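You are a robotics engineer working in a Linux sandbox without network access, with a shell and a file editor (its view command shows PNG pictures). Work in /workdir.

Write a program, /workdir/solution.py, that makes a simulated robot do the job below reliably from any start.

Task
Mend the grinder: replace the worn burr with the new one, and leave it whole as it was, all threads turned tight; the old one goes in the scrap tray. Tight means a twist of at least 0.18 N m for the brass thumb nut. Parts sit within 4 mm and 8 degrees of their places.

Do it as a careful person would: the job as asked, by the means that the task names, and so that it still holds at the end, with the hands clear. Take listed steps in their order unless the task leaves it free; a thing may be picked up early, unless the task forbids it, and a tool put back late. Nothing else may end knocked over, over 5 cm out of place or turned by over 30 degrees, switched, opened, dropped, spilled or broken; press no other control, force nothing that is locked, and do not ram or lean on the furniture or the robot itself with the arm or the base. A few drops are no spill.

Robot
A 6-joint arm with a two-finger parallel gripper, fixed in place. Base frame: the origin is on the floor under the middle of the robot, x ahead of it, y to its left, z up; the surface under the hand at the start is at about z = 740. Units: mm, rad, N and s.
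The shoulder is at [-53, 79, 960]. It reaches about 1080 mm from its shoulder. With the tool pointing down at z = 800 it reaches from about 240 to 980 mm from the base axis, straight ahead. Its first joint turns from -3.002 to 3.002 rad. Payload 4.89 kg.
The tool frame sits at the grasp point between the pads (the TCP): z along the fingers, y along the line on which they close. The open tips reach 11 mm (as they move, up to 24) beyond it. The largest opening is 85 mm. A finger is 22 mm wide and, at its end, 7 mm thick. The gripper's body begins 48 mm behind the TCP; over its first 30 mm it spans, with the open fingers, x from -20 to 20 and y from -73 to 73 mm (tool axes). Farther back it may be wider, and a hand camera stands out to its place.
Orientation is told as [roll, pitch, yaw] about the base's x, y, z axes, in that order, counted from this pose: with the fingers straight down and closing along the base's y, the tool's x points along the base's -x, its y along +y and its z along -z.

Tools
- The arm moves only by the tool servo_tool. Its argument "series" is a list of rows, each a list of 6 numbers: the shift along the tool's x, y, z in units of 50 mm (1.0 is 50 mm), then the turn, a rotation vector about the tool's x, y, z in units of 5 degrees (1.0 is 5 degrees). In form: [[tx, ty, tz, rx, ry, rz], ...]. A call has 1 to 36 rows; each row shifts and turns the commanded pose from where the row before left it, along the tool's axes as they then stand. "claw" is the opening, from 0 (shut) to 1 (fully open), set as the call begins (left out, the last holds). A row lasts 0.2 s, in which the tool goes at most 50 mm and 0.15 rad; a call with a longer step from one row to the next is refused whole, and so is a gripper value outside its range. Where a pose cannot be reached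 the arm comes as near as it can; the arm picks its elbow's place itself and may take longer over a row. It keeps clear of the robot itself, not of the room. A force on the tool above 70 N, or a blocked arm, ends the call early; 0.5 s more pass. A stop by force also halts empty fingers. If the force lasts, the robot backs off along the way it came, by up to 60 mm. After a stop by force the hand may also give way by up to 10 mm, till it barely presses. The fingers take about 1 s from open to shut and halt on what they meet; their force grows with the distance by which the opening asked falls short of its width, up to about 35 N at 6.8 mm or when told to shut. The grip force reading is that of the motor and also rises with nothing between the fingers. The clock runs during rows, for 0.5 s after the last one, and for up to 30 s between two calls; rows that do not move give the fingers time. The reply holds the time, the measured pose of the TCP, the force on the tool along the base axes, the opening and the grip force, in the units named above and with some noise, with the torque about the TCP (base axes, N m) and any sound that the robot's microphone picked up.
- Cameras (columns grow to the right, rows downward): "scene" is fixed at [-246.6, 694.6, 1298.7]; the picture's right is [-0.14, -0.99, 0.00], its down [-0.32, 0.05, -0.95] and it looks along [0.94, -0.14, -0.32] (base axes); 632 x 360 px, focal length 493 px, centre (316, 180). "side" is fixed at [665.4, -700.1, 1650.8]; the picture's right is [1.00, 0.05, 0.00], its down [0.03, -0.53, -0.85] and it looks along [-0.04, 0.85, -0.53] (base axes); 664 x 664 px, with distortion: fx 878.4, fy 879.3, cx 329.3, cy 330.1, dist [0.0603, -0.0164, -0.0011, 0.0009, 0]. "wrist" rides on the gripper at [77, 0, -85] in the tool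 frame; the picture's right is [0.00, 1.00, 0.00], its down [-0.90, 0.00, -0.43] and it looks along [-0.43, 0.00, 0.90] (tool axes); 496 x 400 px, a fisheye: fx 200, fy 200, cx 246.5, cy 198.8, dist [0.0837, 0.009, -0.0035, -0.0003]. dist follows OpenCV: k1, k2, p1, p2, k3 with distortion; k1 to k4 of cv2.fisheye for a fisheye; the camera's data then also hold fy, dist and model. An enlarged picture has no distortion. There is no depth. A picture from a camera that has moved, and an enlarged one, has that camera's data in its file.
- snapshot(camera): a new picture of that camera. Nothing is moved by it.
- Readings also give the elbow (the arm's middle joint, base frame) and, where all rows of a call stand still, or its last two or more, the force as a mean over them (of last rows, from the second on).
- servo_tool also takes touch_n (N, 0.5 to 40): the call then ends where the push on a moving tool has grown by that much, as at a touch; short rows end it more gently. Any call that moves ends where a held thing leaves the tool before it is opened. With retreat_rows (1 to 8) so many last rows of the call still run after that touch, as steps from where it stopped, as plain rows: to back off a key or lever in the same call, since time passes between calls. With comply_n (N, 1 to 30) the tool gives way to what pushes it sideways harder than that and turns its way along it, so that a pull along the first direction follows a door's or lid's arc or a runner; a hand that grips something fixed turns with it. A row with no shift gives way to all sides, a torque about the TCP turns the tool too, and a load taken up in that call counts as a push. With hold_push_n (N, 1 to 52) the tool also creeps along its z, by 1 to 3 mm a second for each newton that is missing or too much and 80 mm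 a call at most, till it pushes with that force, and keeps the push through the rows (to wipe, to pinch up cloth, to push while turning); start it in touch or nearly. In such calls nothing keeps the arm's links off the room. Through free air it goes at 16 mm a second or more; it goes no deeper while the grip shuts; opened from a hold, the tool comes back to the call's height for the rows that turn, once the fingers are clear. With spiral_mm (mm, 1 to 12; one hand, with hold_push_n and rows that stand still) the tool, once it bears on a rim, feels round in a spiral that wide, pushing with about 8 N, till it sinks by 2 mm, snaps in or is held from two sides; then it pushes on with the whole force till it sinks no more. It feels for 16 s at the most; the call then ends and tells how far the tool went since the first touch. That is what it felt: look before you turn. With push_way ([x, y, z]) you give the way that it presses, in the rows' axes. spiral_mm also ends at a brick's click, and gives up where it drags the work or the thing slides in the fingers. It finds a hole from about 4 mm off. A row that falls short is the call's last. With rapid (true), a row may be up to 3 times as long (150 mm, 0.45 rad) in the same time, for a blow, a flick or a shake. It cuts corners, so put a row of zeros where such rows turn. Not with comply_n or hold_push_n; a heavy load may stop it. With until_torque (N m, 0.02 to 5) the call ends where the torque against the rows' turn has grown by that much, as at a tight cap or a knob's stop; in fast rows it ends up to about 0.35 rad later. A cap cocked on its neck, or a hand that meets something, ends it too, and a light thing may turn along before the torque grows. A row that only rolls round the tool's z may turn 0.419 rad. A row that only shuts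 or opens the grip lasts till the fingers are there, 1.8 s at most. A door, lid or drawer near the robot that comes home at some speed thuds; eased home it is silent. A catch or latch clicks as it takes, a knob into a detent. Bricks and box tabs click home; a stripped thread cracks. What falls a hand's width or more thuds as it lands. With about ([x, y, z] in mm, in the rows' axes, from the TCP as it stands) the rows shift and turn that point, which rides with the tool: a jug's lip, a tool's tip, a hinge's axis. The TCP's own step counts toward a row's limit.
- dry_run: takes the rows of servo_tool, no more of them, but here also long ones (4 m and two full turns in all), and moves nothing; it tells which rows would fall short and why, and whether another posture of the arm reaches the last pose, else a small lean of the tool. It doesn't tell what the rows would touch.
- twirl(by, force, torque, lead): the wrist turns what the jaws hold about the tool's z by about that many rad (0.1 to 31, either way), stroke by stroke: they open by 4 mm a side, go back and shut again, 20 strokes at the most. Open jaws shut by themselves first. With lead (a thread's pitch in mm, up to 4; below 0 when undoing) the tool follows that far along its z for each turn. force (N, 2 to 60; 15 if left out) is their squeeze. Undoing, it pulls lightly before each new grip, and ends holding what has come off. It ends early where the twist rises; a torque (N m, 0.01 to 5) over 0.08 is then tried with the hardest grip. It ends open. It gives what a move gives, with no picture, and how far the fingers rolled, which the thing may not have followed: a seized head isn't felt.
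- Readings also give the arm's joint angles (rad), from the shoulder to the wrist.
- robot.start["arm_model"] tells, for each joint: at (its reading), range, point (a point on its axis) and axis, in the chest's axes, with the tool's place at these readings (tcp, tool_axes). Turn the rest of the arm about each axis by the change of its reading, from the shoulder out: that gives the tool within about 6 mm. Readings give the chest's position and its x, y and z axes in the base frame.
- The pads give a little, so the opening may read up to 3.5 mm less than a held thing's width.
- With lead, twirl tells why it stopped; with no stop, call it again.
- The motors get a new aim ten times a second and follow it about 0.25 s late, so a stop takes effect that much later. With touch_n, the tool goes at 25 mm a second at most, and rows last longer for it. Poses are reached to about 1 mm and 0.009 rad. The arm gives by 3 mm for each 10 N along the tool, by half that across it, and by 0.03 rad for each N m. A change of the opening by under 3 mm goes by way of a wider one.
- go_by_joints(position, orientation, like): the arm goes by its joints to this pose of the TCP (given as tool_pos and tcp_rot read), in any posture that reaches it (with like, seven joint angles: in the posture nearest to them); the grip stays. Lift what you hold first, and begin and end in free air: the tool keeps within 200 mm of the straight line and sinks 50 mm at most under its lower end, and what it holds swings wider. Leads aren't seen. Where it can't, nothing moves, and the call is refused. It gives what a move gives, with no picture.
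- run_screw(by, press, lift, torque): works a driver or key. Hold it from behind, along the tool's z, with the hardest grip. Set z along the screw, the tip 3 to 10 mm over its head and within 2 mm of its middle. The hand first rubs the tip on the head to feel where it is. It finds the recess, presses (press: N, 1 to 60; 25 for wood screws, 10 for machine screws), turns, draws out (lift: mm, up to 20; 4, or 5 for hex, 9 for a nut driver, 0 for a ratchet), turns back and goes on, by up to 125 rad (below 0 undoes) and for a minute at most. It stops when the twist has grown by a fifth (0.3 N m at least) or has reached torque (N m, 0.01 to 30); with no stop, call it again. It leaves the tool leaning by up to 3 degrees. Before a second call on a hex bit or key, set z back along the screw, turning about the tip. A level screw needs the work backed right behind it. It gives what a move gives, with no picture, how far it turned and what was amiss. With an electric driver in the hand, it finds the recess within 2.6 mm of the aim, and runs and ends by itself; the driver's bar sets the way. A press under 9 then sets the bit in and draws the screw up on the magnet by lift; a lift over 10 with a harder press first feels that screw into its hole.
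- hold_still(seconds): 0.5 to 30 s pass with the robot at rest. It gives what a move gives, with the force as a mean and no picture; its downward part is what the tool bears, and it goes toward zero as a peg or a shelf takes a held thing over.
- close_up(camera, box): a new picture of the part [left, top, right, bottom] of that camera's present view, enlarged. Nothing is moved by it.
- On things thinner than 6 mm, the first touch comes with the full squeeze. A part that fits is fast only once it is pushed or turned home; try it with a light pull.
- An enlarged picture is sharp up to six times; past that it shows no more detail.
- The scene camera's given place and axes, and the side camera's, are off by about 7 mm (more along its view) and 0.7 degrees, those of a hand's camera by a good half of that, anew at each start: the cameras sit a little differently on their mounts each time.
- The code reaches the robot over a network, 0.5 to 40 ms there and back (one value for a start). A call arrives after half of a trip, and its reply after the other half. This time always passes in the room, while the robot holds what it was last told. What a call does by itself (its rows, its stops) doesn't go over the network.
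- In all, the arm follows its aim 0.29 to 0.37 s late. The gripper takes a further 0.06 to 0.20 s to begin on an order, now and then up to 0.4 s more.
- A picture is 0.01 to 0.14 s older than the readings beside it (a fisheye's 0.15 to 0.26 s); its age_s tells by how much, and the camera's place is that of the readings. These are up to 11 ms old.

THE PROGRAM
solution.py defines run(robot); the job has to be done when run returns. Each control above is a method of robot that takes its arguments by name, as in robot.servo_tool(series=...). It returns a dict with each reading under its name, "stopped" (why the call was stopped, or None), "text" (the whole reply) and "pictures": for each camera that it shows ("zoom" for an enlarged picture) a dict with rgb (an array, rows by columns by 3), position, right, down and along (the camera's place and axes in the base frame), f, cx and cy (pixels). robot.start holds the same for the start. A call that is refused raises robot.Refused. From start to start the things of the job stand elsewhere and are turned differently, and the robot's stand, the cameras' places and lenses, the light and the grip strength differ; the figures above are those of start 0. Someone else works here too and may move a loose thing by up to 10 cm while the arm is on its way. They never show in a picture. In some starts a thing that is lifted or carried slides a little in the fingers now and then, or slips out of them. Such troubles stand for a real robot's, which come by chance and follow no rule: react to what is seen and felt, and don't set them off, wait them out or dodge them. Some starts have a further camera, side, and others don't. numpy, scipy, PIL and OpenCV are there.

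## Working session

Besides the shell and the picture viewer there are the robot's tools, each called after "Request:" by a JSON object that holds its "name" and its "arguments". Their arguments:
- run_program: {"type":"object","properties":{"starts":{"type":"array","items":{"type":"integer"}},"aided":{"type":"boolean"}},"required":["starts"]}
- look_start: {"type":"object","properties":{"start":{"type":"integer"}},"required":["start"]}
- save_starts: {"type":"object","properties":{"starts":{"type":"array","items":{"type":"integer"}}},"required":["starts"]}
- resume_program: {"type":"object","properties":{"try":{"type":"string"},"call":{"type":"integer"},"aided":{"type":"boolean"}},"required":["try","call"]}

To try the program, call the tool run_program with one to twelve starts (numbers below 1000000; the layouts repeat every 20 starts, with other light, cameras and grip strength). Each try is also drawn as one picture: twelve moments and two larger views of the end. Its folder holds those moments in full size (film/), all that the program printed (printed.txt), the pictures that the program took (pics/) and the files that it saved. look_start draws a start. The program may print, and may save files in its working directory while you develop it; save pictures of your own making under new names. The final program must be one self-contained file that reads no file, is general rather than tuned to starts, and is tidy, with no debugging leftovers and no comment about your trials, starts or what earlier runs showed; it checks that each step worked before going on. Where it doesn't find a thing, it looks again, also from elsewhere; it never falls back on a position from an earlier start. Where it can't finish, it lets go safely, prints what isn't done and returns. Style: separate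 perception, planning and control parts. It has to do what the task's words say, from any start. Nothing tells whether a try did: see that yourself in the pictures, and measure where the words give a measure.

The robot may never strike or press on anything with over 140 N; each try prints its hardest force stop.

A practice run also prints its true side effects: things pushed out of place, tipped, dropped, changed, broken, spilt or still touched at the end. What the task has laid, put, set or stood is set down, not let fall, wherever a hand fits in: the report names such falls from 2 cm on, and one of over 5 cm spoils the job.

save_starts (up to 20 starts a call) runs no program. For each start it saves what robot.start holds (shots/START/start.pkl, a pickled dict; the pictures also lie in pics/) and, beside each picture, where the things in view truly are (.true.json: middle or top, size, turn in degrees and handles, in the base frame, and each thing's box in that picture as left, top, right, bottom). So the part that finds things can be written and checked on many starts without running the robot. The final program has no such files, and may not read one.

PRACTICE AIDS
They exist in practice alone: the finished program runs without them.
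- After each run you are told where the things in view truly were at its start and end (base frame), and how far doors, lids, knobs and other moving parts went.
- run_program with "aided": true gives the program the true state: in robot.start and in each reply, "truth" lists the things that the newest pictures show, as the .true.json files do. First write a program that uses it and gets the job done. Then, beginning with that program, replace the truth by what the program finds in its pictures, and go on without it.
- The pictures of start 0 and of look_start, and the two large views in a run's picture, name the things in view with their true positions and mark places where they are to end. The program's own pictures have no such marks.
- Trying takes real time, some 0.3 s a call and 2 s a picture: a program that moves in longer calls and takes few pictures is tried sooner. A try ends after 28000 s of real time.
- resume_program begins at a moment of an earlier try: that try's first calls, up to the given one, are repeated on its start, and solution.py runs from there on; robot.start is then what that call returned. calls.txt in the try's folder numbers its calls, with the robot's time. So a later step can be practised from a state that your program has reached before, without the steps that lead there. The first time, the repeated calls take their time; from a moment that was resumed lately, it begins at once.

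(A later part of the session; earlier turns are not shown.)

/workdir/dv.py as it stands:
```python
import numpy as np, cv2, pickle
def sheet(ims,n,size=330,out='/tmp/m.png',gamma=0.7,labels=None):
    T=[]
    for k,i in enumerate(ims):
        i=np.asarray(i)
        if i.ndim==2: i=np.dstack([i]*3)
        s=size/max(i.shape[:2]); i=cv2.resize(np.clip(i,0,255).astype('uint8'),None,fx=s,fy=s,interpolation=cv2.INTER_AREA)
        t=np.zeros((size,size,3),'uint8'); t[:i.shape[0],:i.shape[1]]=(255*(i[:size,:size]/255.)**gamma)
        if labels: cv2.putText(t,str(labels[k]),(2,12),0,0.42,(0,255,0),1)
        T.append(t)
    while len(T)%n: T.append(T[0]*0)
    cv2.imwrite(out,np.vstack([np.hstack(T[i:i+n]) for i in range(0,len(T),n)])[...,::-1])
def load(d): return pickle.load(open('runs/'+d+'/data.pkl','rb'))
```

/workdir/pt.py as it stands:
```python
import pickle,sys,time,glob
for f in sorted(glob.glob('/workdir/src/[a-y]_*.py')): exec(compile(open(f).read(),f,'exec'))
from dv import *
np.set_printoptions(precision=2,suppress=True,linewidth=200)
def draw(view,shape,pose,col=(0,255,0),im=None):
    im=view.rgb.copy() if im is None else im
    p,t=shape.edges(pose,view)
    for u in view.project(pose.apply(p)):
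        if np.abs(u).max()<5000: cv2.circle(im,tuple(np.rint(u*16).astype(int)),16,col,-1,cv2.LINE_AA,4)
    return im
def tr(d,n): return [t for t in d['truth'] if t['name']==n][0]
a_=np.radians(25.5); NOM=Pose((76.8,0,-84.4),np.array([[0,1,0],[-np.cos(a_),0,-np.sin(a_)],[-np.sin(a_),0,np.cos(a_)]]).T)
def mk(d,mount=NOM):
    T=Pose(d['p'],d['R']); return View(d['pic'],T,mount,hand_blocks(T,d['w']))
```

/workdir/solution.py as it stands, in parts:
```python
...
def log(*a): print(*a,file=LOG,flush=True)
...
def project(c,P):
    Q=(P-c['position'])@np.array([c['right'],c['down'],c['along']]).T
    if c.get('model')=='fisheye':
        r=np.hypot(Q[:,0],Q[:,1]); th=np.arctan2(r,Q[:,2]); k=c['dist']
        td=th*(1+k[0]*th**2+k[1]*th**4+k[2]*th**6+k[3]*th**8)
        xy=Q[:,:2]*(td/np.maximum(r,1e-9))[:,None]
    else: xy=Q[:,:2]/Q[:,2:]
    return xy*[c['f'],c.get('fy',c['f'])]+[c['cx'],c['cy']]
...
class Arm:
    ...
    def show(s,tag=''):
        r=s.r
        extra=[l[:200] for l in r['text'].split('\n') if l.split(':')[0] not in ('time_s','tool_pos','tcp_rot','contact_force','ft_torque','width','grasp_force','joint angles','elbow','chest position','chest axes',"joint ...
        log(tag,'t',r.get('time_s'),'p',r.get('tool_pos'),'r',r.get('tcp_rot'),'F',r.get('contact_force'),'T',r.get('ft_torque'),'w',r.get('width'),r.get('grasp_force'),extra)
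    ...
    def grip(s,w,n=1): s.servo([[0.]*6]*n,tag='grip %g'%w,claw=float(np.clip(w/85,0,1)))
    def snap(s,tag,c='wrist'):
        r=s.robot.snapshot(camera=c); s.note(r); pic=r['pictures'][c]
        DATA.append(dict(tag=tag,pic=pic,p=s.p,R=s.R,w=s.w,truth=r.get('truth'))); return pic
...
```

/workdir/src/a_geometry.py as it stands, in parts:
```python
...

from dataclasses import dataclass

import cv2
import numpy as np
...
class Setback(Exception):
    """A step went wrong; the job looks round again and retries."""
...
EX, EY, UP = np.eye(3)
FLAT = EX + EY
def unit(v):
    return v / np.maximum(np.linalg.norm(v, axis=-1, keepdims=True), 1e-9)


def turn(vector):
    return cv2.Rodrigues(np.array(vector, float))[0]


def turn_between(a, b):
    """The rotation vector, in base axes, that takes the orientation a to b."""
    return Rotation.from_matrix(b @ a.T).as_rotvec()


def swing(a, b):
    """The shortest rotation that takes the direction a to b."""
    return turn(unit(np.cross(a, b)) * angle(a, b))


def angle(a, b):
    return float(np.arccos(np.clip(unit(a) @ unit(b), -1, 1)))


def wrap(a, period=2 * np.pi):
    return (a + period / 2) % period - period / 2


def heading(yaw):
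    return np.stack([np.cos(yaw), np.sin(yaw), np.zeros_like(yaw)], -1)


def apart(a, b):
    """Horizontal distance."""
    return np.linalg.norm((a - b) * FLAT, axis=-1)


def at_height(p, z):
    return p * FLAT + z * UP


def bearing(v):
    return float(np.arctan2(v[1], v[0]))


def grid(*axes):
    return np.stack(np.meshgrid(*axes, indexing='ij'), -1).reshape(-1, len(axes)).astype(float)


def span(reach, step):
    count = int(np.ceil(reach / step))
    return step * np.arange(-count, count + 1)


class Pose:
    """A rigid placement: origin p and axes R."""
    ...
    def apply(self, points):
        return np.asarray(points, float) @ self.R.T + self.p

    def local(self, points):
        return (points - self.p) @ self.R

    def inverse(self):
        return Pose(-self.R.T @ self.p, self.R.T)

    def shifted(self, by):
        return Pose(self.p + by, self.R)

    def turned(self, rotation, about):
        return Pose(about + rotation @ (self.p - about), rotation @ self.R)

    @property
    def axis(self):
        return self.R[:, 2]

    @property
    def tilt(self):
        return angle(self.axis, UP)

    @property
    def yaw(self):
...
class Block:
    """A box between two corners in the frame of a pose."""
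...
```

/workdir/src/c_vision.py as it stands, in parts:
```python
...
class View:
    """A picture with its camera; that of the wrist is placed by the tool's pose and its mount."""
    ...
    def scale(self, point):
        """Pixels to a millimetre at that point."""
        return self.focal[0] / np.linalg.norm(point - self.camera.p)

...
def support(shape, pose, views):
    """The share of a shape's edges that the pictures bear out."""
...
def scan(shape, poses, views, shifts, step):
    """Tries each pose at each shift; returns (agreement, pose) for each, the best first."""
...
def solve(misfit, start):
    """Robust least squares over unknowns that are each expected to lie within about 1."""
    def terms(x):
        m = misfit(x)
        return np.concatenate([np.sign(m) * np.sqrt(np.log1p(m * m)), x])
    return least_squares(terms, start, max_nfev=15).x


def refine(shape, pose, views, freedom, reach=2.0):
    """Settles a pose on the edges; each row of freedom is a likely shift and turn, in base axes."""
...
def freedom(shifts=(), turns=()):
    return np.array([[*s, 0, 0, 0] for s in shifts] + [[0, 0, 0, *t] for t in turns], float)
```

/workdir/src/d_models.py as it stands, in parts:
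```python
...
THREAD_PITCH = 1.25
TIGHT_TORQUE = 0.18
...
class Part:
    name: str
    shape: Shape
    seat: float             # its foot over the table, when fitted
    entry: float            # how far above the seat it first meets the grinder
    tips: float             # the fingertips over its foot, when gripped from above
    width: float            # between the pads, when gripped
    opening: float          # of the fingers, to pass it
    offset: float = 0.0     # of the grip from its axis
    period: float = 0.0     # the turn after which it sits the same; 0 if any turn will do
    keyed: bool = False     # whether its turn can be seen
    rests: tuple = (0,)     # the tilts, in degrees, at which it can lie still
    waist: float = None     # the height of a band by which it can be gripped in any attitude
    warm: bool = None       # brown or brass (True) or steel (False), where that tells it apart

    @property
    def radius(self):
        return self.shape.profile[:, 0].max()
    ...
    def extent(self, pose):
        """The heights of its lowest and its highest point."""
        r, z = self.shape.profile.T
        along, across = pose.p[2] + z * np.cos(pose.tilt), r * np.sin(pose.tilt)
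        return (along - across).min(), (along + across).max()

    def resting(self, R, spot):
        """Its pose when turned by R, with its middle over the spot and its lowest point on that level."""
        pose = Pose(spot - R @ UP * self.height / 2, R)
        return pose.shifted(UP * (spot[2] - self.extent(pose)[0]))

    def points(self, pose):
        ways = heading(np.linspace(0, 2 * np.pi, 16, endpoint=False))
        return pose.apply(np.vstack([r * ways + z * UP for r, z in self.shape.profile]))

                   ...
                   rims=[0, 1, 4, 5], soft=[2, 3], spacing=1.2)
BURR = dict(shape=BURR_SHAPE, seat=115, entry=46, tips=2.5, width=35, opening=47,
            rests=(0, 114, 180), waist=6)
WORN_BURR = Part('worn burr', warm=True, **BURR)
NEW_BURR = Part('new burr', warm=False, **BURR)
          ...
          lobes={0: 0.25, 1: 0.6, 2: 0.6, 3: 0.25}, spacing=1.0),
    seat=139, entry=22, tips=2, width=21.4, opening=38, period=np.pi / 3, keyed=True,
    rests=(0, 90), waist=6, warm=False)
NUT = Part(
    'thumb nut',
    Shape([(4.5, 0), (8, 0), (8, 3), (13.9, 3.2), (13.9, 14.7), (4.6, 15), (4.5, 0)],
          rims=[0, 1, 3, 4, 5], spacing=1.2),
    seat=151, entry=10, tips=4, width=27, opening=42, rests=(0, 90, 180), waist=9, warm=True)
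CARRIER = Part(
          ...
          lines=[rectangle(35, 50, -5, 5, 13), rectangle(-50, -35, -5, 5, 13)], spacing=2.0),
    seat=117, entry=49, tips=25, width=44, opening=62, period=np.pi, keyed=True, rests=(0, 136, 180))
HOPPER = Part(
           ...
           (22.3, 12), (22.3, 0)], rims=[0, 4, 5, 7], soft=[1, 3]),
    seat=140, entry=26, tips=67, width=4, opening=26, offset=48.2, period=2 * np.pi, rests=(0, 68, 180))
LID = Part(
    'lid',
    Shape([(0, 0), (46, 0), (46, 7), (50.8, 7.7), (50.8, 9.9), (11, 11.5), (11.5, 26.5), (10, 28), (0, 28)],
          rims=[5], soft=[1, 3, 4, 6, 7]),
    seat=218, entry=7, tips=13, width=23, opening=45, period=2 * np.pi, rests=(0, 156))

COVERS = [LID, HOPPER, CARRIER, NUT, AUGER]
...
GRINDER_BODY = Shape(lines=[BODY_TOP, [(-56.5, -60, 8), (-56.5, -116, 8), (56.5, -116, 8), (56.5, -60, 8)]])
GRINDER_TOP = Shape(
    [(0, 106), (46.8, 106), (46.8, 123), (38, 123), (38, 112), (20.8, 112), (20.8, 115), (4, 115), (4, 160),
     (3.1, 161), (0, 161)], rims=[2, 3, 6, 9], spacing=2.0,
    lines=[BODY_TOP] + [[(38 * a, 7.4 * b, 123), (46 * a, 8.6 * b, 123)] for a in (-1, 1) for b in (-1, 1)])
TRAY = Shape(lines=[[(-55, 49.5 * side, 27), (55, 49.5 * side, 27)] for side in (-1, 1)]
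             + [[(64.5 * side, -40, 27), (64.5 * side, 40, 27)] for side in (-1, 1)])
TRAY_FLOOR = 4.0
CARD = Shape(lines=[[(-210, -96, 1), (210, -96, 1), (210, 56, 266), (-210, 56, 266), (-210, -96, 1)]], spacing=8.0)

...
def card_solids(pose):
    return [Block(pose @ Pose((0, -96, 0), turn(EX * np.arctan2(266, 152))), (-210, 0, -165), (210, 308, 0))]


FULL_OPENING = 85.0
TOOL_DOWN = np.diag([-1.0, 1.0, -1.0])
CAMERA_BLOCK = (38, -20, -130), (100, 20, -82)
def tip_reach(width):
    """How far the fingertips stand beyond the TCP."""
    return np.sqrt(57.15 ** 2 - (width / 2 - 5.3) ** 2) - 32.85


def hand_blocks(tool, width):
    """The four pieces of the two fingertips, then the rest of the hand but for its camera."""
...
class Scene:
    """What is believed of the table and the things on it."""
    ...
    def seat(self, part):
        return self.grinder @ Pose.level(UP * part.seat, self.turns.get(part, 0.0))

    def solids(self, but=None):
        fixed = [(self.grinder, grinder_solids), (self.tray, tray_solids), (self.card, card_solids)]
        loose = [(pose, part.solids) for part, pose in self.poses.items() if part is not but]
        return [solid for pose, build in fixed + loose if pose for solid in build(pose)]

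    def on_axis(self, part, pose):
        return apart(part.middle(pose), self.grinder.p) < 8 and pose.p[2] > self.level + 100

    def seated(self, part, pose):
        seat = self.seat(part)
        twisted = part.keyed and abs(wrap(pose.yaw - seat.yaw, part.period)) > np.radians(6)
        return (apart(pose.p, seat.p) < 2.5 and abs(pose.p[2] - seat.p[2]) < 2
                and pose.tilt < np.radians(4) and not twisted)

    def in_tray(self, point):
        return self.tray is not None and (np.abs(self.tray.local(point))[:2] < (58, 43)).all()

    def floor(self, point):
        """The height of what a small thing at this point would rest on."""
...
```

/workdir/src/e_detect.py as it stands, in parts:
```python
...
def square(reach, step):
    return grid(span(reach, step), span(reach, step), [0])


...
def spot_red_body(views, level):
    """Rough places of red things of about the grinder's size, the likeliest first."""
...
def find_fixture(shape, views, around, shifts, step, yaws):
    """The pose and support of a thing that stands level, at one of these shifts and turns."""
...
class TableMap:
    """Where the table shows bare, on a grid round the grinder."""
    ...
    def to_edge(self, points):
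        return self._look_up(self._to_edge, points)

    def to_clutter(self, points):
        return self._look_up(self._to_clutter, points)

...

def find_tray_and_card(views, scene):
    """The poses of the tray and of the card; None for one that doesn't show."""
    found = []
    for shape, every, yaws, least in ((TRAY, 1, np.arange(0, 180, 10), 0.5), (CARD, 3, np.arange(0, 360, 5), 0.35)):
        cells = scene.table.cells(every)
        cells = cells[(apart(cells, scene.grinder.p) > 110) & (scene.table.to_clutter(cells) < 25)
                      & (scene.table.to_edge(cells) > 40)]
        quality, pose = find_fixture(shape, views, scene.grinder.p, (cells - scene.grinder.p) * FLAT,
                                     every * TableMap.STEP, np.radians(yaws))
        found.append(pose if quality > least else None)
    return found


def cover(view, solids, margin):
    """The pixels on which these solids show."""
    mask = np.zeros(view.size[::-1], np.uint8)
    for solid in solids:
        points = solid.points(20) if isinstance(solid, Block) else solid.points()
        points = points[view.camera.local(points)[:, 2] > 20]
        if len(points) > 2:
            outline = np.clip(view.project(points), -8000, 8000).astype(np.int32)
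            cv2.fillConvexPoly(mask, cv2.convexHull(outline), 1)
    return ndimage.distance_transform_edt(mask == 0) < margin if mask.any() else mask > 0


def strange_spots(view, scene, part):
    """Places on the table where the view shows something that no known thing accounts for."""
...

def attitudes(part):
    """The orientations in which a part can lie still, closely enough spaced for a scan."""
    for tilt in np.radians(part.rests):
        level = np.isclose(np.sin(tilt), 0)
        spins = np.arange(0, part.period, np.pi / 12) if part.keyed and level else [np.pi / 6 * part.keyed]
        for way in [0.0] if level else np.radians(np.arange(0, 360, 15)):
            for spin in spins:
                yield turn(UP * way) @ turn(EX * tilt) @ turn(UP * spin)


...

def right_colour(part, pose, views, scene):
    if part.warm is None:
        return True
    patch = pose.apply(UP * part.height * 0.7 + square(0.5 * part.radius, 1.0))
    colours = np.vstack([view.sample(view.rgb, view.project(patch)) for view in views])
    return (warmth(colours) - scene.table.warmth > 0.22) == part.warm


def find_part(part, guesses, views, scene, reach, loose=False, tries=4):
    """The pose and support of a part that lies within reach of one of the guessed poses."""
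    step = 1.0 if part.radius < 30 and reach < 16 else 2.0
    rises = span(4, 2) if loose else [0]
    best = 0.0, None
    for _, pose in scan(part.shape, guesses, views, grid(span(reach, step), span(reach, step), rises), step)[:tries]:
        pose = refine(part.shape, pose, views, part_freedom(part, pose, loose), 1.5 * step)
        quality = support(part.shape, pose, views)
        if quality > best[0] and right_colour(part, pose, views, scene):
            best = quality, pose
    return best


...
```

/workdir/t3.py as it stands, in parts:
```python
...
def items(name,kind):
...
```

```bash
cd /workdir && python3 - <<'E'
import re
def sub(f,a,b):
    s=open(f).read(); assert s.count(a)==1,(f,a,s.count(a)); open(f,'w').write(s.replace(a,b))
g='src/a_geometry.py'
sub(g,"from dataclasses import dataclass\n","from dataclasses import dataclass\nfrom functools import lru_cache\n")
sub(g,"    @property\n    def axis(self):","""    def toward(self, other, share):
        return Pose(self.p + share * (other.p - self.p), turn(share * turn_between(self.R, other.R)) @ self.R)

    @property
    def axis(self):""")
m='src/d_models.py'
sub(m,"""    offset: float = 0.0     # of the grip from its axis
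""","""    proof: float            # the share of its edges that must show, for it to count as seen
    offset: float = 0.0     # of the grip from its axis
    facets: int = 24        # the number of directions from which it can be gripped
""")
sub(m,"""    def points(self, pose):
        ways""","""    def nearest_rest(self, pose):
        return min(np.radians(self.rests), key=lambda tilt: abs(tilt - pose.tilt))

    def settled(self, pose, level):
        \"\"\"The pose that it is likely to take when let go over that level.\"\"\"
        tilt = self.nearest_rest(pose)
        axis = heading(bearing(pose.axis)) * np.sin(tilt) + UP * np.cos(tilt)
        return self.resting(swing(pose.axis, axis) @ pose.R, at_height(self.middle(pose), level))

    def points(self, pose):
        ways""")
sub(m,"tips=2.5, width=35, opening=47,","tips=2, width=35, opening=47, proof=0.55,")
sub(m,"opening=38, period=np.pi / 3, keyed=True,","opening=38, proof=0.55, facets=6, period=np.pi / 3, keyed=True,")
sub(m,"opening=42, rests","opening=42, proof=0.55, rests")
sub(m,"opening=62, period=np.pi, keyed=True, rests=(0, 136, 180))","opening=62, proof=0.4, period=np.pi, keyed=True,\n    rests=(0, 136, 180))")
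sub(m,"opening=26, offset=48.2, period=2 * np.pi, rests=(0, 68, 180))","opening=26, proof=0.3, offset=48.2, period=2 * np.pi,\n    rests=(0, 68, 180))")
sub(m,"opening=45, period","opening=45, proof=0.4, period")
sub(m,"[[(-210, -96, 1), (210, -96, 1), (210, 56, 266), (-210, 56, 266), (-210, -96, 1)]]","[[(-210, 0, 1), (210, 0, 1), (210, 152, 266), (-210, 152, 266), (-210, 0, 1)]]")
sub(m,"Pose((0, -96, 0), turn(EX","Pose(R=turn(EX")
sub(m,"""    def solids(self, but=None):""","""    def move_grinder(self, pose):
        \"\"\"Takes the grinder to be at this pose, with all that sits on it.\"\"\"
        for part, old in self.poses.items():
            if self.on_axis(part, old):
                self.poses[part] = pose @ self.grinder.inverse() @ old
        self.grinder = pose

    def solids(self, but=None):""")
sub(m,"""        seat = self.seat(part)
        twisted = part.keyed and abs(wrap(pose.yaw - seat.yaw, part.period)) > np.radians(6)
        return (apart(pose.p, seat.p) < 2.5 and abs(pose.p[2] - seat.p[2]) < 2
                and pose.tilt < np.radians(4) and not twisted)
""","""        return (self.on_axis(part, pose) and abs(pose.p[2] - self.level - part.seat) < 2.5
                and pose.tilt < np.radians(4))

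    def twisted(self, part, pose):
        return part.keyed and abs(wrap(pose.yaw - self.seat(part).yaw, part.period)) > np.radians(6)

    def on_table(self, part, pose):
        return part.extent(pose)[0] < self.level + 15
""")
d='src/e_detect.py'
s=open(d).read()
a=s.index('def find_tray_and_card'); b=s.index('def cover(')
s=s[:a]+'''def find_on_table(shape, views, scene, every, yaws, proof):
    """The pose of a fixture anywhere on the table, or None."""
    cells = scene.table.cells(every)
    cells = cells[(apart(cells, scene.grinder.p) > 110) & (scene.table.to_clutter(cells) < 20)]
    quality, pose = find_fixture(shape, views, scene.grinder.p, (cells - scene.grinder.p) * FLAT,
                                 every * TableMap.STEP, scene.grinder.yaw + np.radians(yaws))
    return pose if quality > proof else None


'''+s[b:]
a=s.index('def attitudes'); b=s.index('def right_colour')
s=s[:a]+'''def attitudes(part, spot, yaw=0.0):
    """The poses in which a part can lie still on a spot, closely enough spaced for a scan."""
    poses = []
    for tilt in np.radians(part.rests):
        level = np.isclose(np.sin(tilt), 0)
        spins = [yaw] if not part.keyed else np.arange(0, part.period, np.pi / 12) if level else [np.pi / 6]
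        for way in [0.0] if level else np.radians(np.arange(0, 360, 15)):
            poses += [part.resting(turn(UP * way) @ turn(EX * tilt) @ turn(UP * spin), spot) for spin in spins]
    return poses


def fit_resting(part, pose, views, reach):
    """Fits a part that keeps its height and its tilt."""
    turns = [0.1 * UP] * bool(part.keyed or np.sin(pose.tilt) > 0.2)
    return refine(part.shape, pose, views, freedom([3 * EX, 3 * EY], turns), reach)


def or_better(part, pose, views, leeway):
    """The support and the pose as it is, or fitted with more leeway if that is clearly better."""
    freer = refine(part.shape, pose, views, leeway, 3.0)
    plain, better = support(part.shape, pose, views), support(part.shape, freer, views)
    differs = angle(freer.axis, pose.axis) > np.radians(2) or np.linalg.norm(freer.p - pose.p) > 1.5
    return (better, freer) if differs and better > plain + 0.06 else (plain, pose)


'''+s[b:]
a=s.index('def find_part(')
s=s[:a]+'''def find_part(part, guesses, views, scene, reach):
    """The support and pose of a part that lies within reach of one of the guessed poses."""
    step = 1.0 if part.radius < 30 and reach < 16 else 2.0
    fits = [fit_resting(part, pose, views, 1.5 * step)
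            for _, pose in scan(part.shape, guesses, views, square(reach, step), step)[:4]]
    fits = [pose for pose in fits if right_colour(part, pose, views, scene)]
    if not fits:
        return 0.0, None
    pose = max(fits, key=lambda fit: support(part.shape, fit, views))
    turns = [0.05 * pose.R[:, 0], 0.05 * pose.R[:, 1]] + [0.1 * pose.axis] * part.keyed
    return or_better(part, pose, views, freedom(3 * np.eye(3), turns))


def find_in_hand(part, pose, view):
    """The support and pose of a held part, which may have slid or tipped between the pads."""
    x, y, z = view.tool.R.T
    slides = grid(span(5, 1), [0], np.arange(-4.0, 13)) @ view.tool.R.T
    spins = span(0.15, 0.05) if part.keyed else [0]
    pose = scan(part.shape, [pose @ Pose.level((0, 0, 0), a) for a in spins], [view], slides, 1.0)[0][1]
    shifts, spin = [2 * x, y, 2 * z], [0.05 * pose.axis] * part.keyed
    pose = refine(part.shape, pose, [view], freedom(shifts, spin), 1.5)
    return or_better(part, pose, [view], freedom(shifts, spin + [0.1 * x, 0.1 * y]))


'''
open(d,'w').write(s)
E
cat > src/f_planning.py <<'E'
# =============================================================================
# Planning
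# =============================================================================

TIP_MARGIN, HAND_MARGIN, TRAVEL_MARGIN = 0.5, 6.0, 12.0
LINK_RADIUS = 50.0
PITCHES = np.radians(np.arange(-55, 60, 5))


def circle(count):
    return np.arange(count) * 2 * np.pi / count


def reaching(point, yaw=0.0, lean=0.0):
    """Tool axes with the fingers down, leaning away from the base; yaw 0 has the camera nearest it."""
    return turn(UP * bearing(point)) @ turn(-EY * lean) @ turn(UP * yaw) @ TOOL_DOWN


@lru_cache(maxsize=None)
def hand_points(width):
    """Points of the hand in the tool's frame, and the room that each needs."""
    blocks = hand_blocks(Pose(), width) + [Block(Pose(), *CAMERA_BLOCK)]
    tips = np.vstack([block.points(7) for block in blocks[:4]])
    rest = np.vstack([block.points(20) for block in blocks[4:]])
    return np.vstack([tips, rest]), np.r_[np.full(len(tips), TIP_MARGIN), np.full(len(rest), HAND_MARGIN)]


def arch(heights):
    """The lowest curve with no dips that passes over these heights."""
    heights = np.array(heights, float)
    for start in range(len(heights) - 2):
        slopes = (heights[start + 1:] - heights[start]) / np.arange(1, len(heights) - start)
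        heights[start + 1] = heights[start] + slopes.max()
    return heights


def grips(part, pose):
    """Tool poses that hold a part: from above if it stands, else across its waist."""
    reach = tip_reach(part.width)
    if pose.tilt < 0.6:
        for spin in circle(part.facets):
            R = pose.R @ turn(UP * spin) @ TOOL_DOWN
            yield Pose(pose.apply(UP * (part.tips + reach)) - R[:, 1] * part.offset, R)
    elif part.waist:
        for way in bearing(pose.axis) + circle(2 if np.sin(pose.tilt) > 0.3 else 8):
            for pitch in PITCHES:
                R = turn(UP * way) @ turn(EY * pitch) @ TOOL_DOWN
                yield Pose(pose.apply(UP * part.waist) - R[:, 2] * (reach - 5), R)


def seat_goals(scene, part):
    """The goals (see Planner.delivery) that fit a part to the grinder, turned as it was."""
    turns = circle(round(2 * np.pi / part.period) if part.period else 24)
    return lambda grip: [[scene.seat(part) @ Pose.level((0, 0, 0), a) for a in turns]]


def rest_goals(part, spots, tilt):
    """The goals (see Planner.delivery) that leave a part on one of the spots, lying at that tilt."""
    most_lean = np.radians(10 if not part.waist else 30 if np.sin(tilt) < 0.1 else 15)

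    def goals(grip):
        held = [Pose(R=turn(EY * pitch) @ TOOL_DOWN @ grip.R) for pitch in PITCHES]
        held = [pose for pose in held if abs(pose.tilt - tilt) < most_lean]
        for pose in sorted(held, key=lambda pose: abs(pose.tilt - tilt))[:7]:
            steep = abs((pose.R @ grip.R.T)[2, 2]) < 0.9
            for spot in spots:
                for gap in (0, 4, 8) if steep else (0,):
                    yield [part.resting(turn(UP * way) @ pose.R, spot + UP * gap) for way in circle(12)]
    return goals


class Kinematics:
    """The arm's joints, from the robot's own model of them."""

    def __init__(self, start):
        model = start['arm_model']
        chest = Pose(start['chest position'], np.transpose(start['chest axes']))
        self.real = np.linalg.norm(model['axis'], axis=1) > 0.5
        self.points = chest.apply(model['point'])[self.real]
        self.axes = (model['axis'] @ chest.R.T)[self.real]
        self.home = np.array(model['at'])[self.real]
        self.low, self.high = np.array(model['range'])[self.real].T
        self.tool = chest @ Pose(model['tcp'], np.transpose(model['tool_axes']))

    def chain(self, angles):
        """A point and the axis of each joint, and the tool's pose."""
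        moved, points, axes = Pose(), [], []
        for point, axis, change in zip(self.points, self.axes, angles - self.home):
            points.append(moved.apply(point))
            axes.append(moved.R @ axis)
            moved = moved @ Pose().turned(turn(axis * change), point)
        return np.array(points), np.array(axes), moved @ self.tool

    def angles(self, goal, near):
        """The joint angles of a tool pose in the posture near those given; None if out of range."""
        angles = near.copy()
        for _ in range(25):
            points, axes, tool = self.chain(angles)
            error = np.r_[(goal.p - tool.p) / 500, turn_between(tool.R, goal.R)]
            if np.abs(error).max() < 1e-3:
                angles[-1] = wrap(angles[-1])
                return angles if ((angles > self.low + 0.2) & (angles < self.high - 0.2)).all() else None
            slopes = np.c_[np.cross(axes, tool.p - points) / 500, axes]
            step = np.linalg.solve(slopes @ slopes.T + 1e-4 * np.eye(6), slopes @ error)
            angles += step / max(1, 2 * np.abs(step).max())
        return None

    def links(self, angles):
        """Points along the middle of the arm, from the elbow to the wrist."""
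        points, axes, _ = self.chain(angles)
        corners = [*points[2:5], points[4] + axes[4] * ((points[5] - points[4]) @ axes[4])]
        return np.vstack([np.linspace(a, b, 8) for a, b in zip(corners, corners[1:])])


class Planner:
    """Chooses grips, places, viewpoints and routes that are in reach and clear of the scene."""

    def __init__(self, scene, kinematics):
        self.scene, self.kinematics = scene, kinematics

    def distance(self, points, but=None):
        nearest = np.full(points.shape[:-1], 1e3)
        for solid in self.scene.solids(but):
            nearest = np.minimum(nearest, solid.distance(points))
        return nearest

    def posture(self, tool):
        near = self.kinematics.home.copy()
        near[0] += wrap(bearing(tool.p) - bearing(self.kinematics.tool.p))
        return self.kinematics.angles(tool, near)

    def cost(self, tool, widths, but=None, rise=0.0):
        """How crowded and twisted a tool pose is, as is the way up from it; infinite if impossible."""
        points, margins = map(np.concatenate, zip(*[hand_points(round(width)) for width in widths]))
        points = tool.apply(points)
        angles = self.posture(tool) if (points[:, 2] - margins).min() > self.scene.level else None
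        if angles is None or (rise and self.kinematics.angles(tool.shifted(UP * rise), angles) is None):
            return np.inf
        links = self.kinematics.links(angles)
        points = np.vstack([points, points + UP * rise / 2, links])
        margins = np.r_[margins, margins, np.full(len(links), LINK_RADIUS + HAND_MARGIN)]
        spare = (self.distance(points, but) - margins).min()
        if spare < 0 or links[:, 2].min() < self.scene.level + LINK_RADIUS + HAND_MARGIN:
            return np.inf
        return max(0, 20 - spare) + 3 * abs(angles[-1]) + 20 * angle(tool.axis, -UP) ** 2

    def delivery(self, part, grip, goals):
        """The tool pose that puts a held part at a goal, or None.

        goals(grip) gives groups of equally good poses of the part, the best group first.
        """
        for group in goals(grip):
            tools = [goal @ grip.inverse() for goal in group]
            costs = [self.cost(tool, (part.width, part.opening), part, 60) for tool in tools]
            if np.isfinite(min(costs)):
                return tools[np.argmin(costs)]
        return None

    def pickup(self, part, goals):
        """The best tool pose to take a part by, so that it can be put at a goal; or None."""
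        pose = self.scene.poses[part]
        if self.scene.on_axis(part, pose) and pose.tilt < 0.6:
            pose = Pose.level(pose.p, pose.yaw)
        options = [(self.cost(tool, (part.width, part.opening), part, 60), tool) for tool in grips(part, pose)]
        for cost, tool in sorted(options, key=lambda option: option[0]):
            if np.isfinite(cost) and self.delivery(part, tool.inverse() @ pose, goals):
                return tool
        return None

    def free_spots(self, part, near):
        """A few well separated places on the bare table with room round them, the nearest first."""
        scene = self.scene
        cells = scene.table.cells(4)
        room = np.min([self.distance(cells + UP * z, part) for z in (5, 45)], axis=0)
        if part is not NEW_BURR and NEW_BURR in scene.poses:
            room = np.minimum(room, apart(cells, scene.poses[NEW_BURR].p) - 60)
        cells = cells[(room > part.radius + 65) & (scene.table.to_clutter(cells) > part.radius + 20)
                      & (scene.table.to_edge(cells) > part.radius + 100) & (np.abs(apart(cells, 0) - 640) < 220)]
        spots = []
        for cell in cells[np.argsort(apart(cells, near))]:
            if len(spots) < 4 and all(apart(cell, spot) > 120 for spot in spots):
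                spots.append(at_height(cell, scene.level))
        return spots

    def tray_spots(self):
        """Places on the tray's floor, from its middle toward the robot."""
        tray = self.scene.tray
        toward = unit(tray.local(at_height(tray.p * 0, tray.p[2])))
        return [tray.apply(share * toward * (34, 22, 0) + UP * TRAY_FLOOR) for share in (0, 0.6, 1)]

    def vantage(self, point, distance, slant, asides=(0,)):
        """Tool poses, shifted aside from one another, whose camera sees the point from about that far.

        The line of sight leans by slant from the tool's z toward the fingers.
        """
        sight = np.array([-np.sin(slant), 0, np.cos(slant)])
        for farther in (0, 30, 80, 150):
            target = np.array([77, 0, -85]) + (distance + farther) * sight
            for lean in (0, 0.2, 0.4, 0.6):
                for yaw in (0, -0.8, 0.8, -1.6, 1.6):
                    R = reaching(point, yaw, lean)
                    tools = [Pose(point - R @ (target + EY * aside), R) for aside in asides]
                    if all(self.cost(tool, (FULL_OPENING,)) < 12 + 20 * lean ** 2 for tool in tools):
                        return tools
        raise Setback('there is no place to look from')

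    def route(self, start, goal, outline):
        """Poses that take the outline (points in the tool's frame) in a low arch from over start to over goal."""
        ends = self.posture(start), self.posture(goal)
        count = 2 + int(max(apart(start.p, goal.p) / 10, np.linalg.norm(turn_between(start.R, goal.R)) / 0.1))
        poses = [start.toward(goal, share) for share in np.linspace(0, 1, count)]
        if ends[0] is not None and ends[1] is not None and abs(ends[0][-1] - ends[1][-1]) > 1.5:
            shares = np.linspace(0, 1, max(count, 30))
            poses = [Pose(start.toward(goal, share).p, self.kinematics.chain(angles)[2].R)
                     for share, angles in zip(shares, np.linspace(*ends, len(shares)))]
            poses[0], poses[-1] = start, goal
        swept = np.array([pose.apply(outline) for pose in poses])
        headroom = 60 if apart(start.p, goal.p) > 80 else TRAVEL_MARGIN
        lifts = np.maximum(self.scene.level + headroom - swept[..., 2].min(1), 0)
        blocked = np.arange(len(poses))
        while len(blocked):
            short = TRAVEL_MARGIN - self.distance(swept[blocked] + lifts[blocked, None, None] * UP).min(1)
            blocked, short = blocked[short > 0], short[short > 0]
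            lifts[blocked] += np.maximum(short, 3)
        return [pose.shifted(UP * lift) for pose, lift in zip(poses, arch(lifts))]


E
cat > src/g_control.py <<'E'
# =============================================================================
# Control
# =============================================================================

ROW_SHIFT, ROW_TURN, MOST_ROWS = 50.0, np.radians(5), 36
STILL = [0.0] * 6


class Dropped(Setback):
    """The held part left the fingers."""


def paced(poses, step):
    """A pose for each row along a chain of poses, at most step apart, starting and ending slowly."""
    marks = np.cumsum([0] + [max(np.linalg.norm(b.p - a.p) / step, np.linalg.norm(turn_between(a.R, b.R)) / 0.13)
                             for a, b in zip(poses, poses[1:])])
    if marks[-1] < 0.1 / step:
        return []
    rows = np.arange(int(marks[-1]) + 4)
    speeds = np.minimum(1, np.minimum((rows + 1) / 2.5, (len(rows) - rows) / 4))
    places = np.interp(np.cumsum(speeds) / speeds.sum() * marks[-1], marks, np.arange(len(poses)))
    links = np.minimum(places.astype(int), len(poses) - 2)
    return [poses[link].toward(poses[link + 1], place - link) for link, place in zip(links, places)]


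class Arm:
    """Moves the tool through poses, and keeps the commanded pose (aim) and the latest readings."""

    def __init__(self, robot):
        self.robot = robot
        self._read(robot.start)
        self.aim = self.pose

    def _read(self, reply):
        self.pose = Pose(reply['tool_pos'], Rotation.from_euler('xyz', reply['tcp_rot']).as_matrix() @ TOOL_DOWN)
        self.width, self.torque = reply['width'], np.array(reply['ft_torque'])
        self.stopped = reply['stopped'] or ''

    def _send(self, rows, **options):
        self._read(self.robot.servo_tool(series=rows, **options))
        if self.stopped or 'hold_push_n' in options:
            self.aim = self.pose
        if 'left the tool' in self.stopped:
            raise Dropped('the part slipped out of the fingers')
        if 'passed its limit' in self.stopped or (self.stopped and set(options) <= {'claw'}):
            raise Setback('the arm was stopped: ' + self.stopped)

    def follow(self, poses, rest=2, **options):
        """One row for each pose, then rows at rest; ends early at a stop that the options ask for."""
        poses = list(poses) + [poses[-1] if poses else self.aim] * rest
        for first in range(0, len(poses), MOST_ROWS):
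            rows = []
            for pose in poses[first:first + MOST_ROWS]:
                shift, twist = self.aim.local(pose.p), turn_between(self.aim.R, pose.R) @ self.aim.R
                shift, twist = shift * (np.linalg.norm(shift) > 0.1), twist * (np.linalg.norm(twist) > 0.002)
                rows.append([*(shift / ROW_SHIFT).tolist(), *(twist / ROW_TURN).tolist()])
                self.aim = self.aim @ Pose(shift, turn(twist))
            self._send(rows, **options)
            if self.stopped:
                return

    def settle(self, goal):
        """Goes slowly to a pose in free air, and corrects what the arm falls short by."""
        for _ in range(4):
            self.follow(paced([self.aim, goal], 6))
            shift, twist = goal.p - self.pose.p, turn_between(self.pose.R, goal.R)
            if np.linalg.norm(shift * (1, 1, 0.7)) < 0.5 and np.linalg.norm(twist) < 0.006:
                return
            self.aim = Pose(goal.p - 0.7 * shift, turn(-0.7 * twist) @ goal.R)
        if np.linalg.norm(shift) > 3:
            raise Setback('the arm cannot reach its pose')

    def probe(self, height, touch, step=2.0):
        """Goes straight up or down to a height; tells whether a touch of that many N stopped it."""
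        start = self.aim
        heights = np.linspace(start.p[2], height, 2 + int(abs(height - start.p[2]) / step))[1:]
        self.follow([Pose(at_height(start.p, z), start.R) for z in heights], touch_n=touch)
        if self.stopped:
            self.aim = Pose(at_height(start.p, self.pose.p[2]), start.R)
        return bool(self.stopped)

    def fingers(self, opening):
        self._send([STILL], claw=opening / FULL_OPENING)

    def feel_for_hole(self):
        self._send([STILL] * 3, hold_push_n=8, spiral_mm=3)

    def roll_pressing(self, by, push, **options):
        """Rolls about the tool's z, clockwise from above, while pushing along it."""
        count = int(abs(by) / 0.135) + 1
        self._send([[0.0] * 5 + [by / count / ROW_TURN]] * count + [STILL] * 2, hold_push_n=push, **options)

    def twirl(self, direction, torque):
        """Screws what is between the fingers down (1) or up (-1); returns the robot's account of it."""
        reply = self.robot.twirl(by=31 * direction, force=20, torque=torque, lead=THREAD_PITCH * direction)
        self._read(reply)
        self.aim = self.pose
        return reply['text']


class Camera:
    """The wrist camera."""

    def __init__(self, robot, arm):
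        self.robot, self.arm = robot, arm
        self.sample = robot.start['pictures']['wrist']
        self.mount = arm.pose.inverse() @ View(self.sample).camera

    def _view(self, picture):
        return View(picture, self.arm.pose, self.mount, hand_blocks(self.arm.pose, self.arm.width))

    def snapshot(self):
        return self._view(self.robot.snapshot(camera='wrist')['pictures']['wrist'])

    def zoom(self, point, radius):
        """An enlarged view of what lies within the radius of the point."""
        whole = self._view(self.sample)
        half = np.clip(radius * whole.scale(point), 20, 120)
        centre = np.clip(whole.project(point), half, whole.size - half)
        box = np.rint([centre - half, centre + half]).astype(int).ravel().tolist()
        return self._view(self.robot.close_up(camera='wrist', box=box)['pictures']['zoom'])


class Hand:
    """Takes, carries, sets down, fits and screws parts. grip is the held part's pose in the tool's frame."""

    def __init__(self, arm, camera, planner, scene):
        self.arm, self.camera, self.planner, self.scene = arm, camera, planner, scene
        self.held = self.grip = None

    def travel(self, goal, opening=FULL_OPENING):
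        """Up, over all that is in the way, and down to the goal; empty fingers take the opening on the way."""
        arm = self.arm
        outline = [hand_points(round(arm.width))[0],
                   self.held.points(self.grip) if self.held else hand_points(round(opening))[0]]
        way = self.planner.route(arm.aim, goal, np.vstack(outline))
        rise, onward = paced([arm.aim, way[0]], 15), paced(way, 25 if self.held else 40) + paced([way[-1], goal], 15)
        if self.held or abs(arm.width - opening) < 3:
            arm.follow(rise + onward)
        else:
            arm.follow(rise, rest=0)
            arm.follow(onward, claw=opening / FULL_OPENING)
        self._check_width()

    def _check_width(self):
        if self.held and abs(self.arm.width - self.held.width) > 5:
            raise Dropped(f'the {self.held.name} is not between the fingers')

    def take(self, part, tool):
        """Comes down to the tool pose and grips the part."""
        pose = self.scene.poses[part]
        fingertips = tool.apply(UP * tip_reach(part.opening))
        hover = tool.shifted(UP * (part.extent(pose)[1] - fingertips[2] + 8))
        self.travel(hover.shifted(UP * 8), part.opening)
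        self.arm.settle(hover)
        if self.arm.probe(tool.p[2], 6, 3.0) and self.arm.pose.p[2] > tool.p[2] + 1.5:
            raise Setback(f'the fingers met something over the {part.name}')
        self.arm.fingers(0)
        if abs(self.arm.width - part.width) > 4:
            self.arm.fingers(part.opening)
            raise Setback(f'the fingers missed the {part.name}')
        self.held, self.grip = part, tool.inverse() @ self.scene.poses.pop(part)

    def held_pose(self):
        return self.arm.pose @ self.grip

    def lift(self):
        """Draws the held part off the grinder or the table; tells whether it came free."""
        part, pose, start = self.held, self.held_pose(), self.arm.aim.p[2]
        rise = self.scene.seat(part).p[2] + part.entry - pose.p[2] if self.scene.on_axis(part, pose) else 0
        if self.arm.probe(start + max(rise, 0) + 8, 9, 4.0):
            self.arm.probe(start, 15)
            return False
        self._check_width()
        return True

    def release(self):
        """Opens the fingers, and notes where the part is likely to lie."""
        part, pose, scene = self.held, self.held_pose(), self.scene
        if not scene.on_axis(part, pose):
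            pose = part.settled(pose, scene.floor(part.middle(pose)))
        elif scene.seated(part, pose):
            pose = Pose.level(scene.seat(part).p, pose.yaw)
        scene.poses[part], self.held = pose, None
        self.arm.fingers(part.opening)

    def _delivery(self, goals):
        tool = self.planner.delivery(self.held, self.grip, goals)
        if tool is None:
            raise Setback(f'there is no clear way to put the {self.held.name} down')
        return tool

    def bring(self, goals, entry=0.0):
        """Carries the held part to just over where it will touch; returns the tool's height at the goal."""
        part = self.held
        self.travel(self._delivery(goals).shifted(UP * (entry + 16)))
        pose = self.held_pose()
        view = self.camera.zoom(part.middle(pose), 1.25 * part.radius + 10)
        quality, pose = find_in_hand(part, pose, view)
        if quality > 0.75 * part.proof:
            self.grip = view.tool.inverse() @ pose
        tool = self._delivery(goals)
        hover = tool.shifted(UP * (entry + 5))
        if apart(hover.p, self.arm.aim.p) > 6 or np.linalg.norm(turn_between(hover.R, self.arm.aim.R)) > 0.1:
            self.travel(hover.shifted(UP * 11))
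        self.arm.settle(hover)
        return tool.p[2]

    def set_down(self, goals):
        height = self.bring(goals)
        for touch in (3, 6):
            self.arm.probe(height - 8, touch, 1.5)
            if self.arm.pose.p[2] < height + 4:
                return self.release()
        raise Setback(f'something is under the {self.held.name}')

    def insert(self, goals):
        """Lowers the held part onto its seat, feeling for the way where it catches."""
        part = self.held
        for _ in range(2):
            height = self.bring(goals, part.entry)
            for catch in range(4):
                if catch:
                    self.arm.feel_for_hole()
                self.arm.probe(height - 4, 5)
                if self.arm.pose.p[2] < height + 2.5:
                    return self.release()
            self.lift()
        raise Setback(f'the {part.name} does not go down to its seat')

    def unscrew(self):
        """Turns the held nut up its thread; tells whether it came off and is still held."""
        if 'still held' not in self.arm.twirl(-1, 0.6):
            return False
        self.arm.fingers(0)
        return self.lift()

    def start_thread(self, goals):
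        """Sets the held nut on the shaft, turns it back till it lies true, then on until it holds."""
        for _ in range(3):
            height = self.bring(goals, NUT.entry)
            self.arm.probe(height, 3, 1.0)
            if self.arm.pose.p[2] > height + NUT.entry:
                self.arm.feel_for_hole()
            self.arm.roll_pressing(-2.1, 4)
            self.arm.roll_pressing(4.5, 4, until_torque=0.25)
            if not self.lift():
                return self.release()
        raise Setback('the thumb nut does not catch its thread')

    def tighten(self):
        """Screws the held nut home; tells whether the twist rose to tight."""
        return any('rose to the torque' in self.arm.twirl(1, 1.7 * TIGHT_TORQUE) for _ in range(3))


E
cat > src/h_looking.py <<'E'
# =============================================================================
# Looking: takes the camera to where things are, and keeps the scene up to date
# =============================================================================

CLOSE_SLANT, HIGH_SLANT = 0.37, 0.12
# Yaw, pitch and roll of the tool, and its distance from the lid, for calibrating the camera.
CALIBRATION = [(0, 0, 0, 150), (1.5, 0, 0.3, 110), (1.5, 0, 0, 72), (0, -0.35, 0, 72), (0, 0, 0, 72),
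               (-1.5, 0, 0, 72), (-1.5, 0.2, 0, 130)]
# How far short of the grinder and to its left the hand stands, and its lean, for a view of the table.
OVERVIEWS = [(260, 0, 0.25), (170, -230, 0.0), (170, 230, 0.3)]


class Lookout:
    def __init__(self, robot, hand, camera, planner, scene):
        self.robot, self.hand, self.camera, self.planner, self.scene = robot, hand, camera, planner, scene

    def get_bearings(self):
        """Finds the grinder, calibrates the camera on its lid, and finds what else is on the table."""
        scene = self.scene
        scene.grinder = self.find_grinder()
        scene.poses = {part: scene.seat(part) for part in [*COVERS, WORN_BURR]}
        self.calibrate()
        self.map_table()
        for quality, pose in self.sightings(NEW_BURR, scene.grinder.p):
            if quality > NEW_BURR.proof:
                scene.poses[NEW_BURR] = pose
                return
        self.locate(NEW_BURR)

    def overview(self, target, short, aside, lean):
        outward = unit(target * FLAT)
        spot = outward * np.clip(apart(target, 0) - short, 350, 680) + aside * np.cross(UP, outward)
        self.hand.travel(Pose(at_height(spot, self.scene.level + 420), reaching(target, 0, lean)))
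        return self.camera.snapshot()

    def views(self, point, radius, distance):
        """Two enlarged views of a point from different sides."""
        views = []
        for tool in self.planner.vantage(point, distance, CLOSE_SLANT, (-30, 30)):
            self.hand.travel(tool)
            views.append(self.camera.zoom(point, radius))
        return views

    def grinder_guesses(self):
        level = self.scene.level
        if self.scene.grinder:
            yield self.scene.grinder.p
        yield from spot_red_body([View(self.robot.snapshot(camera='scene')['pictures']['scene'])], level)
        yield from spot_red_body([self.camera.snapshot()], level)
        for way in bearing(self.hand.arm.pose.p) + np.array([0, 0.6, -0.6]):
            yield from spot_red_body([self.overview(600 * heading(way), 250, 0, 0.25)], level)

    def find_grinder(self):
        for guess in self.grinder_guesses():
            view = self.overview(guess, *OVERVIEWS[0])
            quality, pose = find_fixture(GRINDER_BODY, [view], guess, square(105, 5), 5, circle(48))
            if quality > 0.5:
                return pose
        raise Setback('the grinder is not to be seen')

    def calibrate(self):
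        scene, views = self.scene, []
        middle = scene.seat(LID).apply(UP * 10)
        for yaw, pitch, roll, distance in CALIBRATION:
            R = reaching(middle, yaw) @ turn(EY * pitch) @ turn(-EX * roll)
            tool = Pose(middle - distance * R[:, 2], R)
            if self.planner.posture(tool) is not None:
                self.hand.travel(tool)
                views.append(self.camera.zoom(middle, 65))
        mount, lid = calibrate(views, scene.seat(LID), self.camera.mount)
        if support(LID.shape, lid, views) < 0.5:
            raise Setback('the lid does not show clearly enough to calibrate the camera')
        self.camera.mount, scene.level = mount, lid.p[2] - LID.seat
        scene.move_grinder(Pose.level(at_height(lid.p, scene.level), scene.grinder.yaw))

    def map_table(self):
        scene = self.scene
        views = [self.overview(scene.grinder.p, *place) for place in OVERVIEWS]
        scene.table = TableMap(views, scene.grinder.p)
        scene.tray = find_on_table(TRAY, views, scene, 1, np.arange(0, 180, 10), 0.5) or scene.tray
        scene.card = find_on_table(CARD, views, scene, 3, span(80, 5), 0.4) or scene.card

    def look_round(self):
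        """Finds anew all that stands on the table, but for the parts."""
        pose = self.find_grinder()
        if apart(pose.p, self.scene.grinder.p) > 5:
            self.scene.move_grinder(pose)
        self.map_table()

    def locate_tray(self):
        scene = self.scene
        for _ in range(3):
            if scene.tray:
                self.hand.travel(self.planner.vantage(scene.tray.p, 240, CLOSE_SLANT)[0])
                view = self.camera.zoom(scene.tray.p + UP * 25, 130)
                quality, pose = find_fixture(TRAY, [view], scene.tray.p, square(100, 4), 4, circle(36)[:18])
                if quality > 0.45:
                    scene.tray = pose
                    return
            self.look_round()
        raise Setback('the scrap tray is not to be seen')

    def locate_top(self):
        """Looks at what the next part is to be fitted on."""
        scene = self.scene
        fitted = [part for part in [*COVERS, NEW_BURR] if part in scene.poses and scene.seated(part, scene.poses[part])]
        if fitted:
            return self.locate(fitted[0])
        for _ in range(3):
            views = self.views(scene.grinder.apply(UP * 125), 70, 190)
            quality, pose = find_fixture(GRINDER_TOP, views, scene.grinder.p, square(12, 1.5), 1.5, [scene.grinder.yaw])
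            if quality > 0.4:
                if apart(pose.p, scene.grinder.p) > 0.8:
                    scene.move_grinder(pose)
                return scene.grinder
            self.look_round()
        raise Setback('the shaft is not to be seen')

    def sightings(self, part, near):
        """Support and rough pose of each thing that may be the part, from high views ever farther off."""
        scene, seen = self.scene, []
        centres = at_height(near, scene.level) + square(660, 330)
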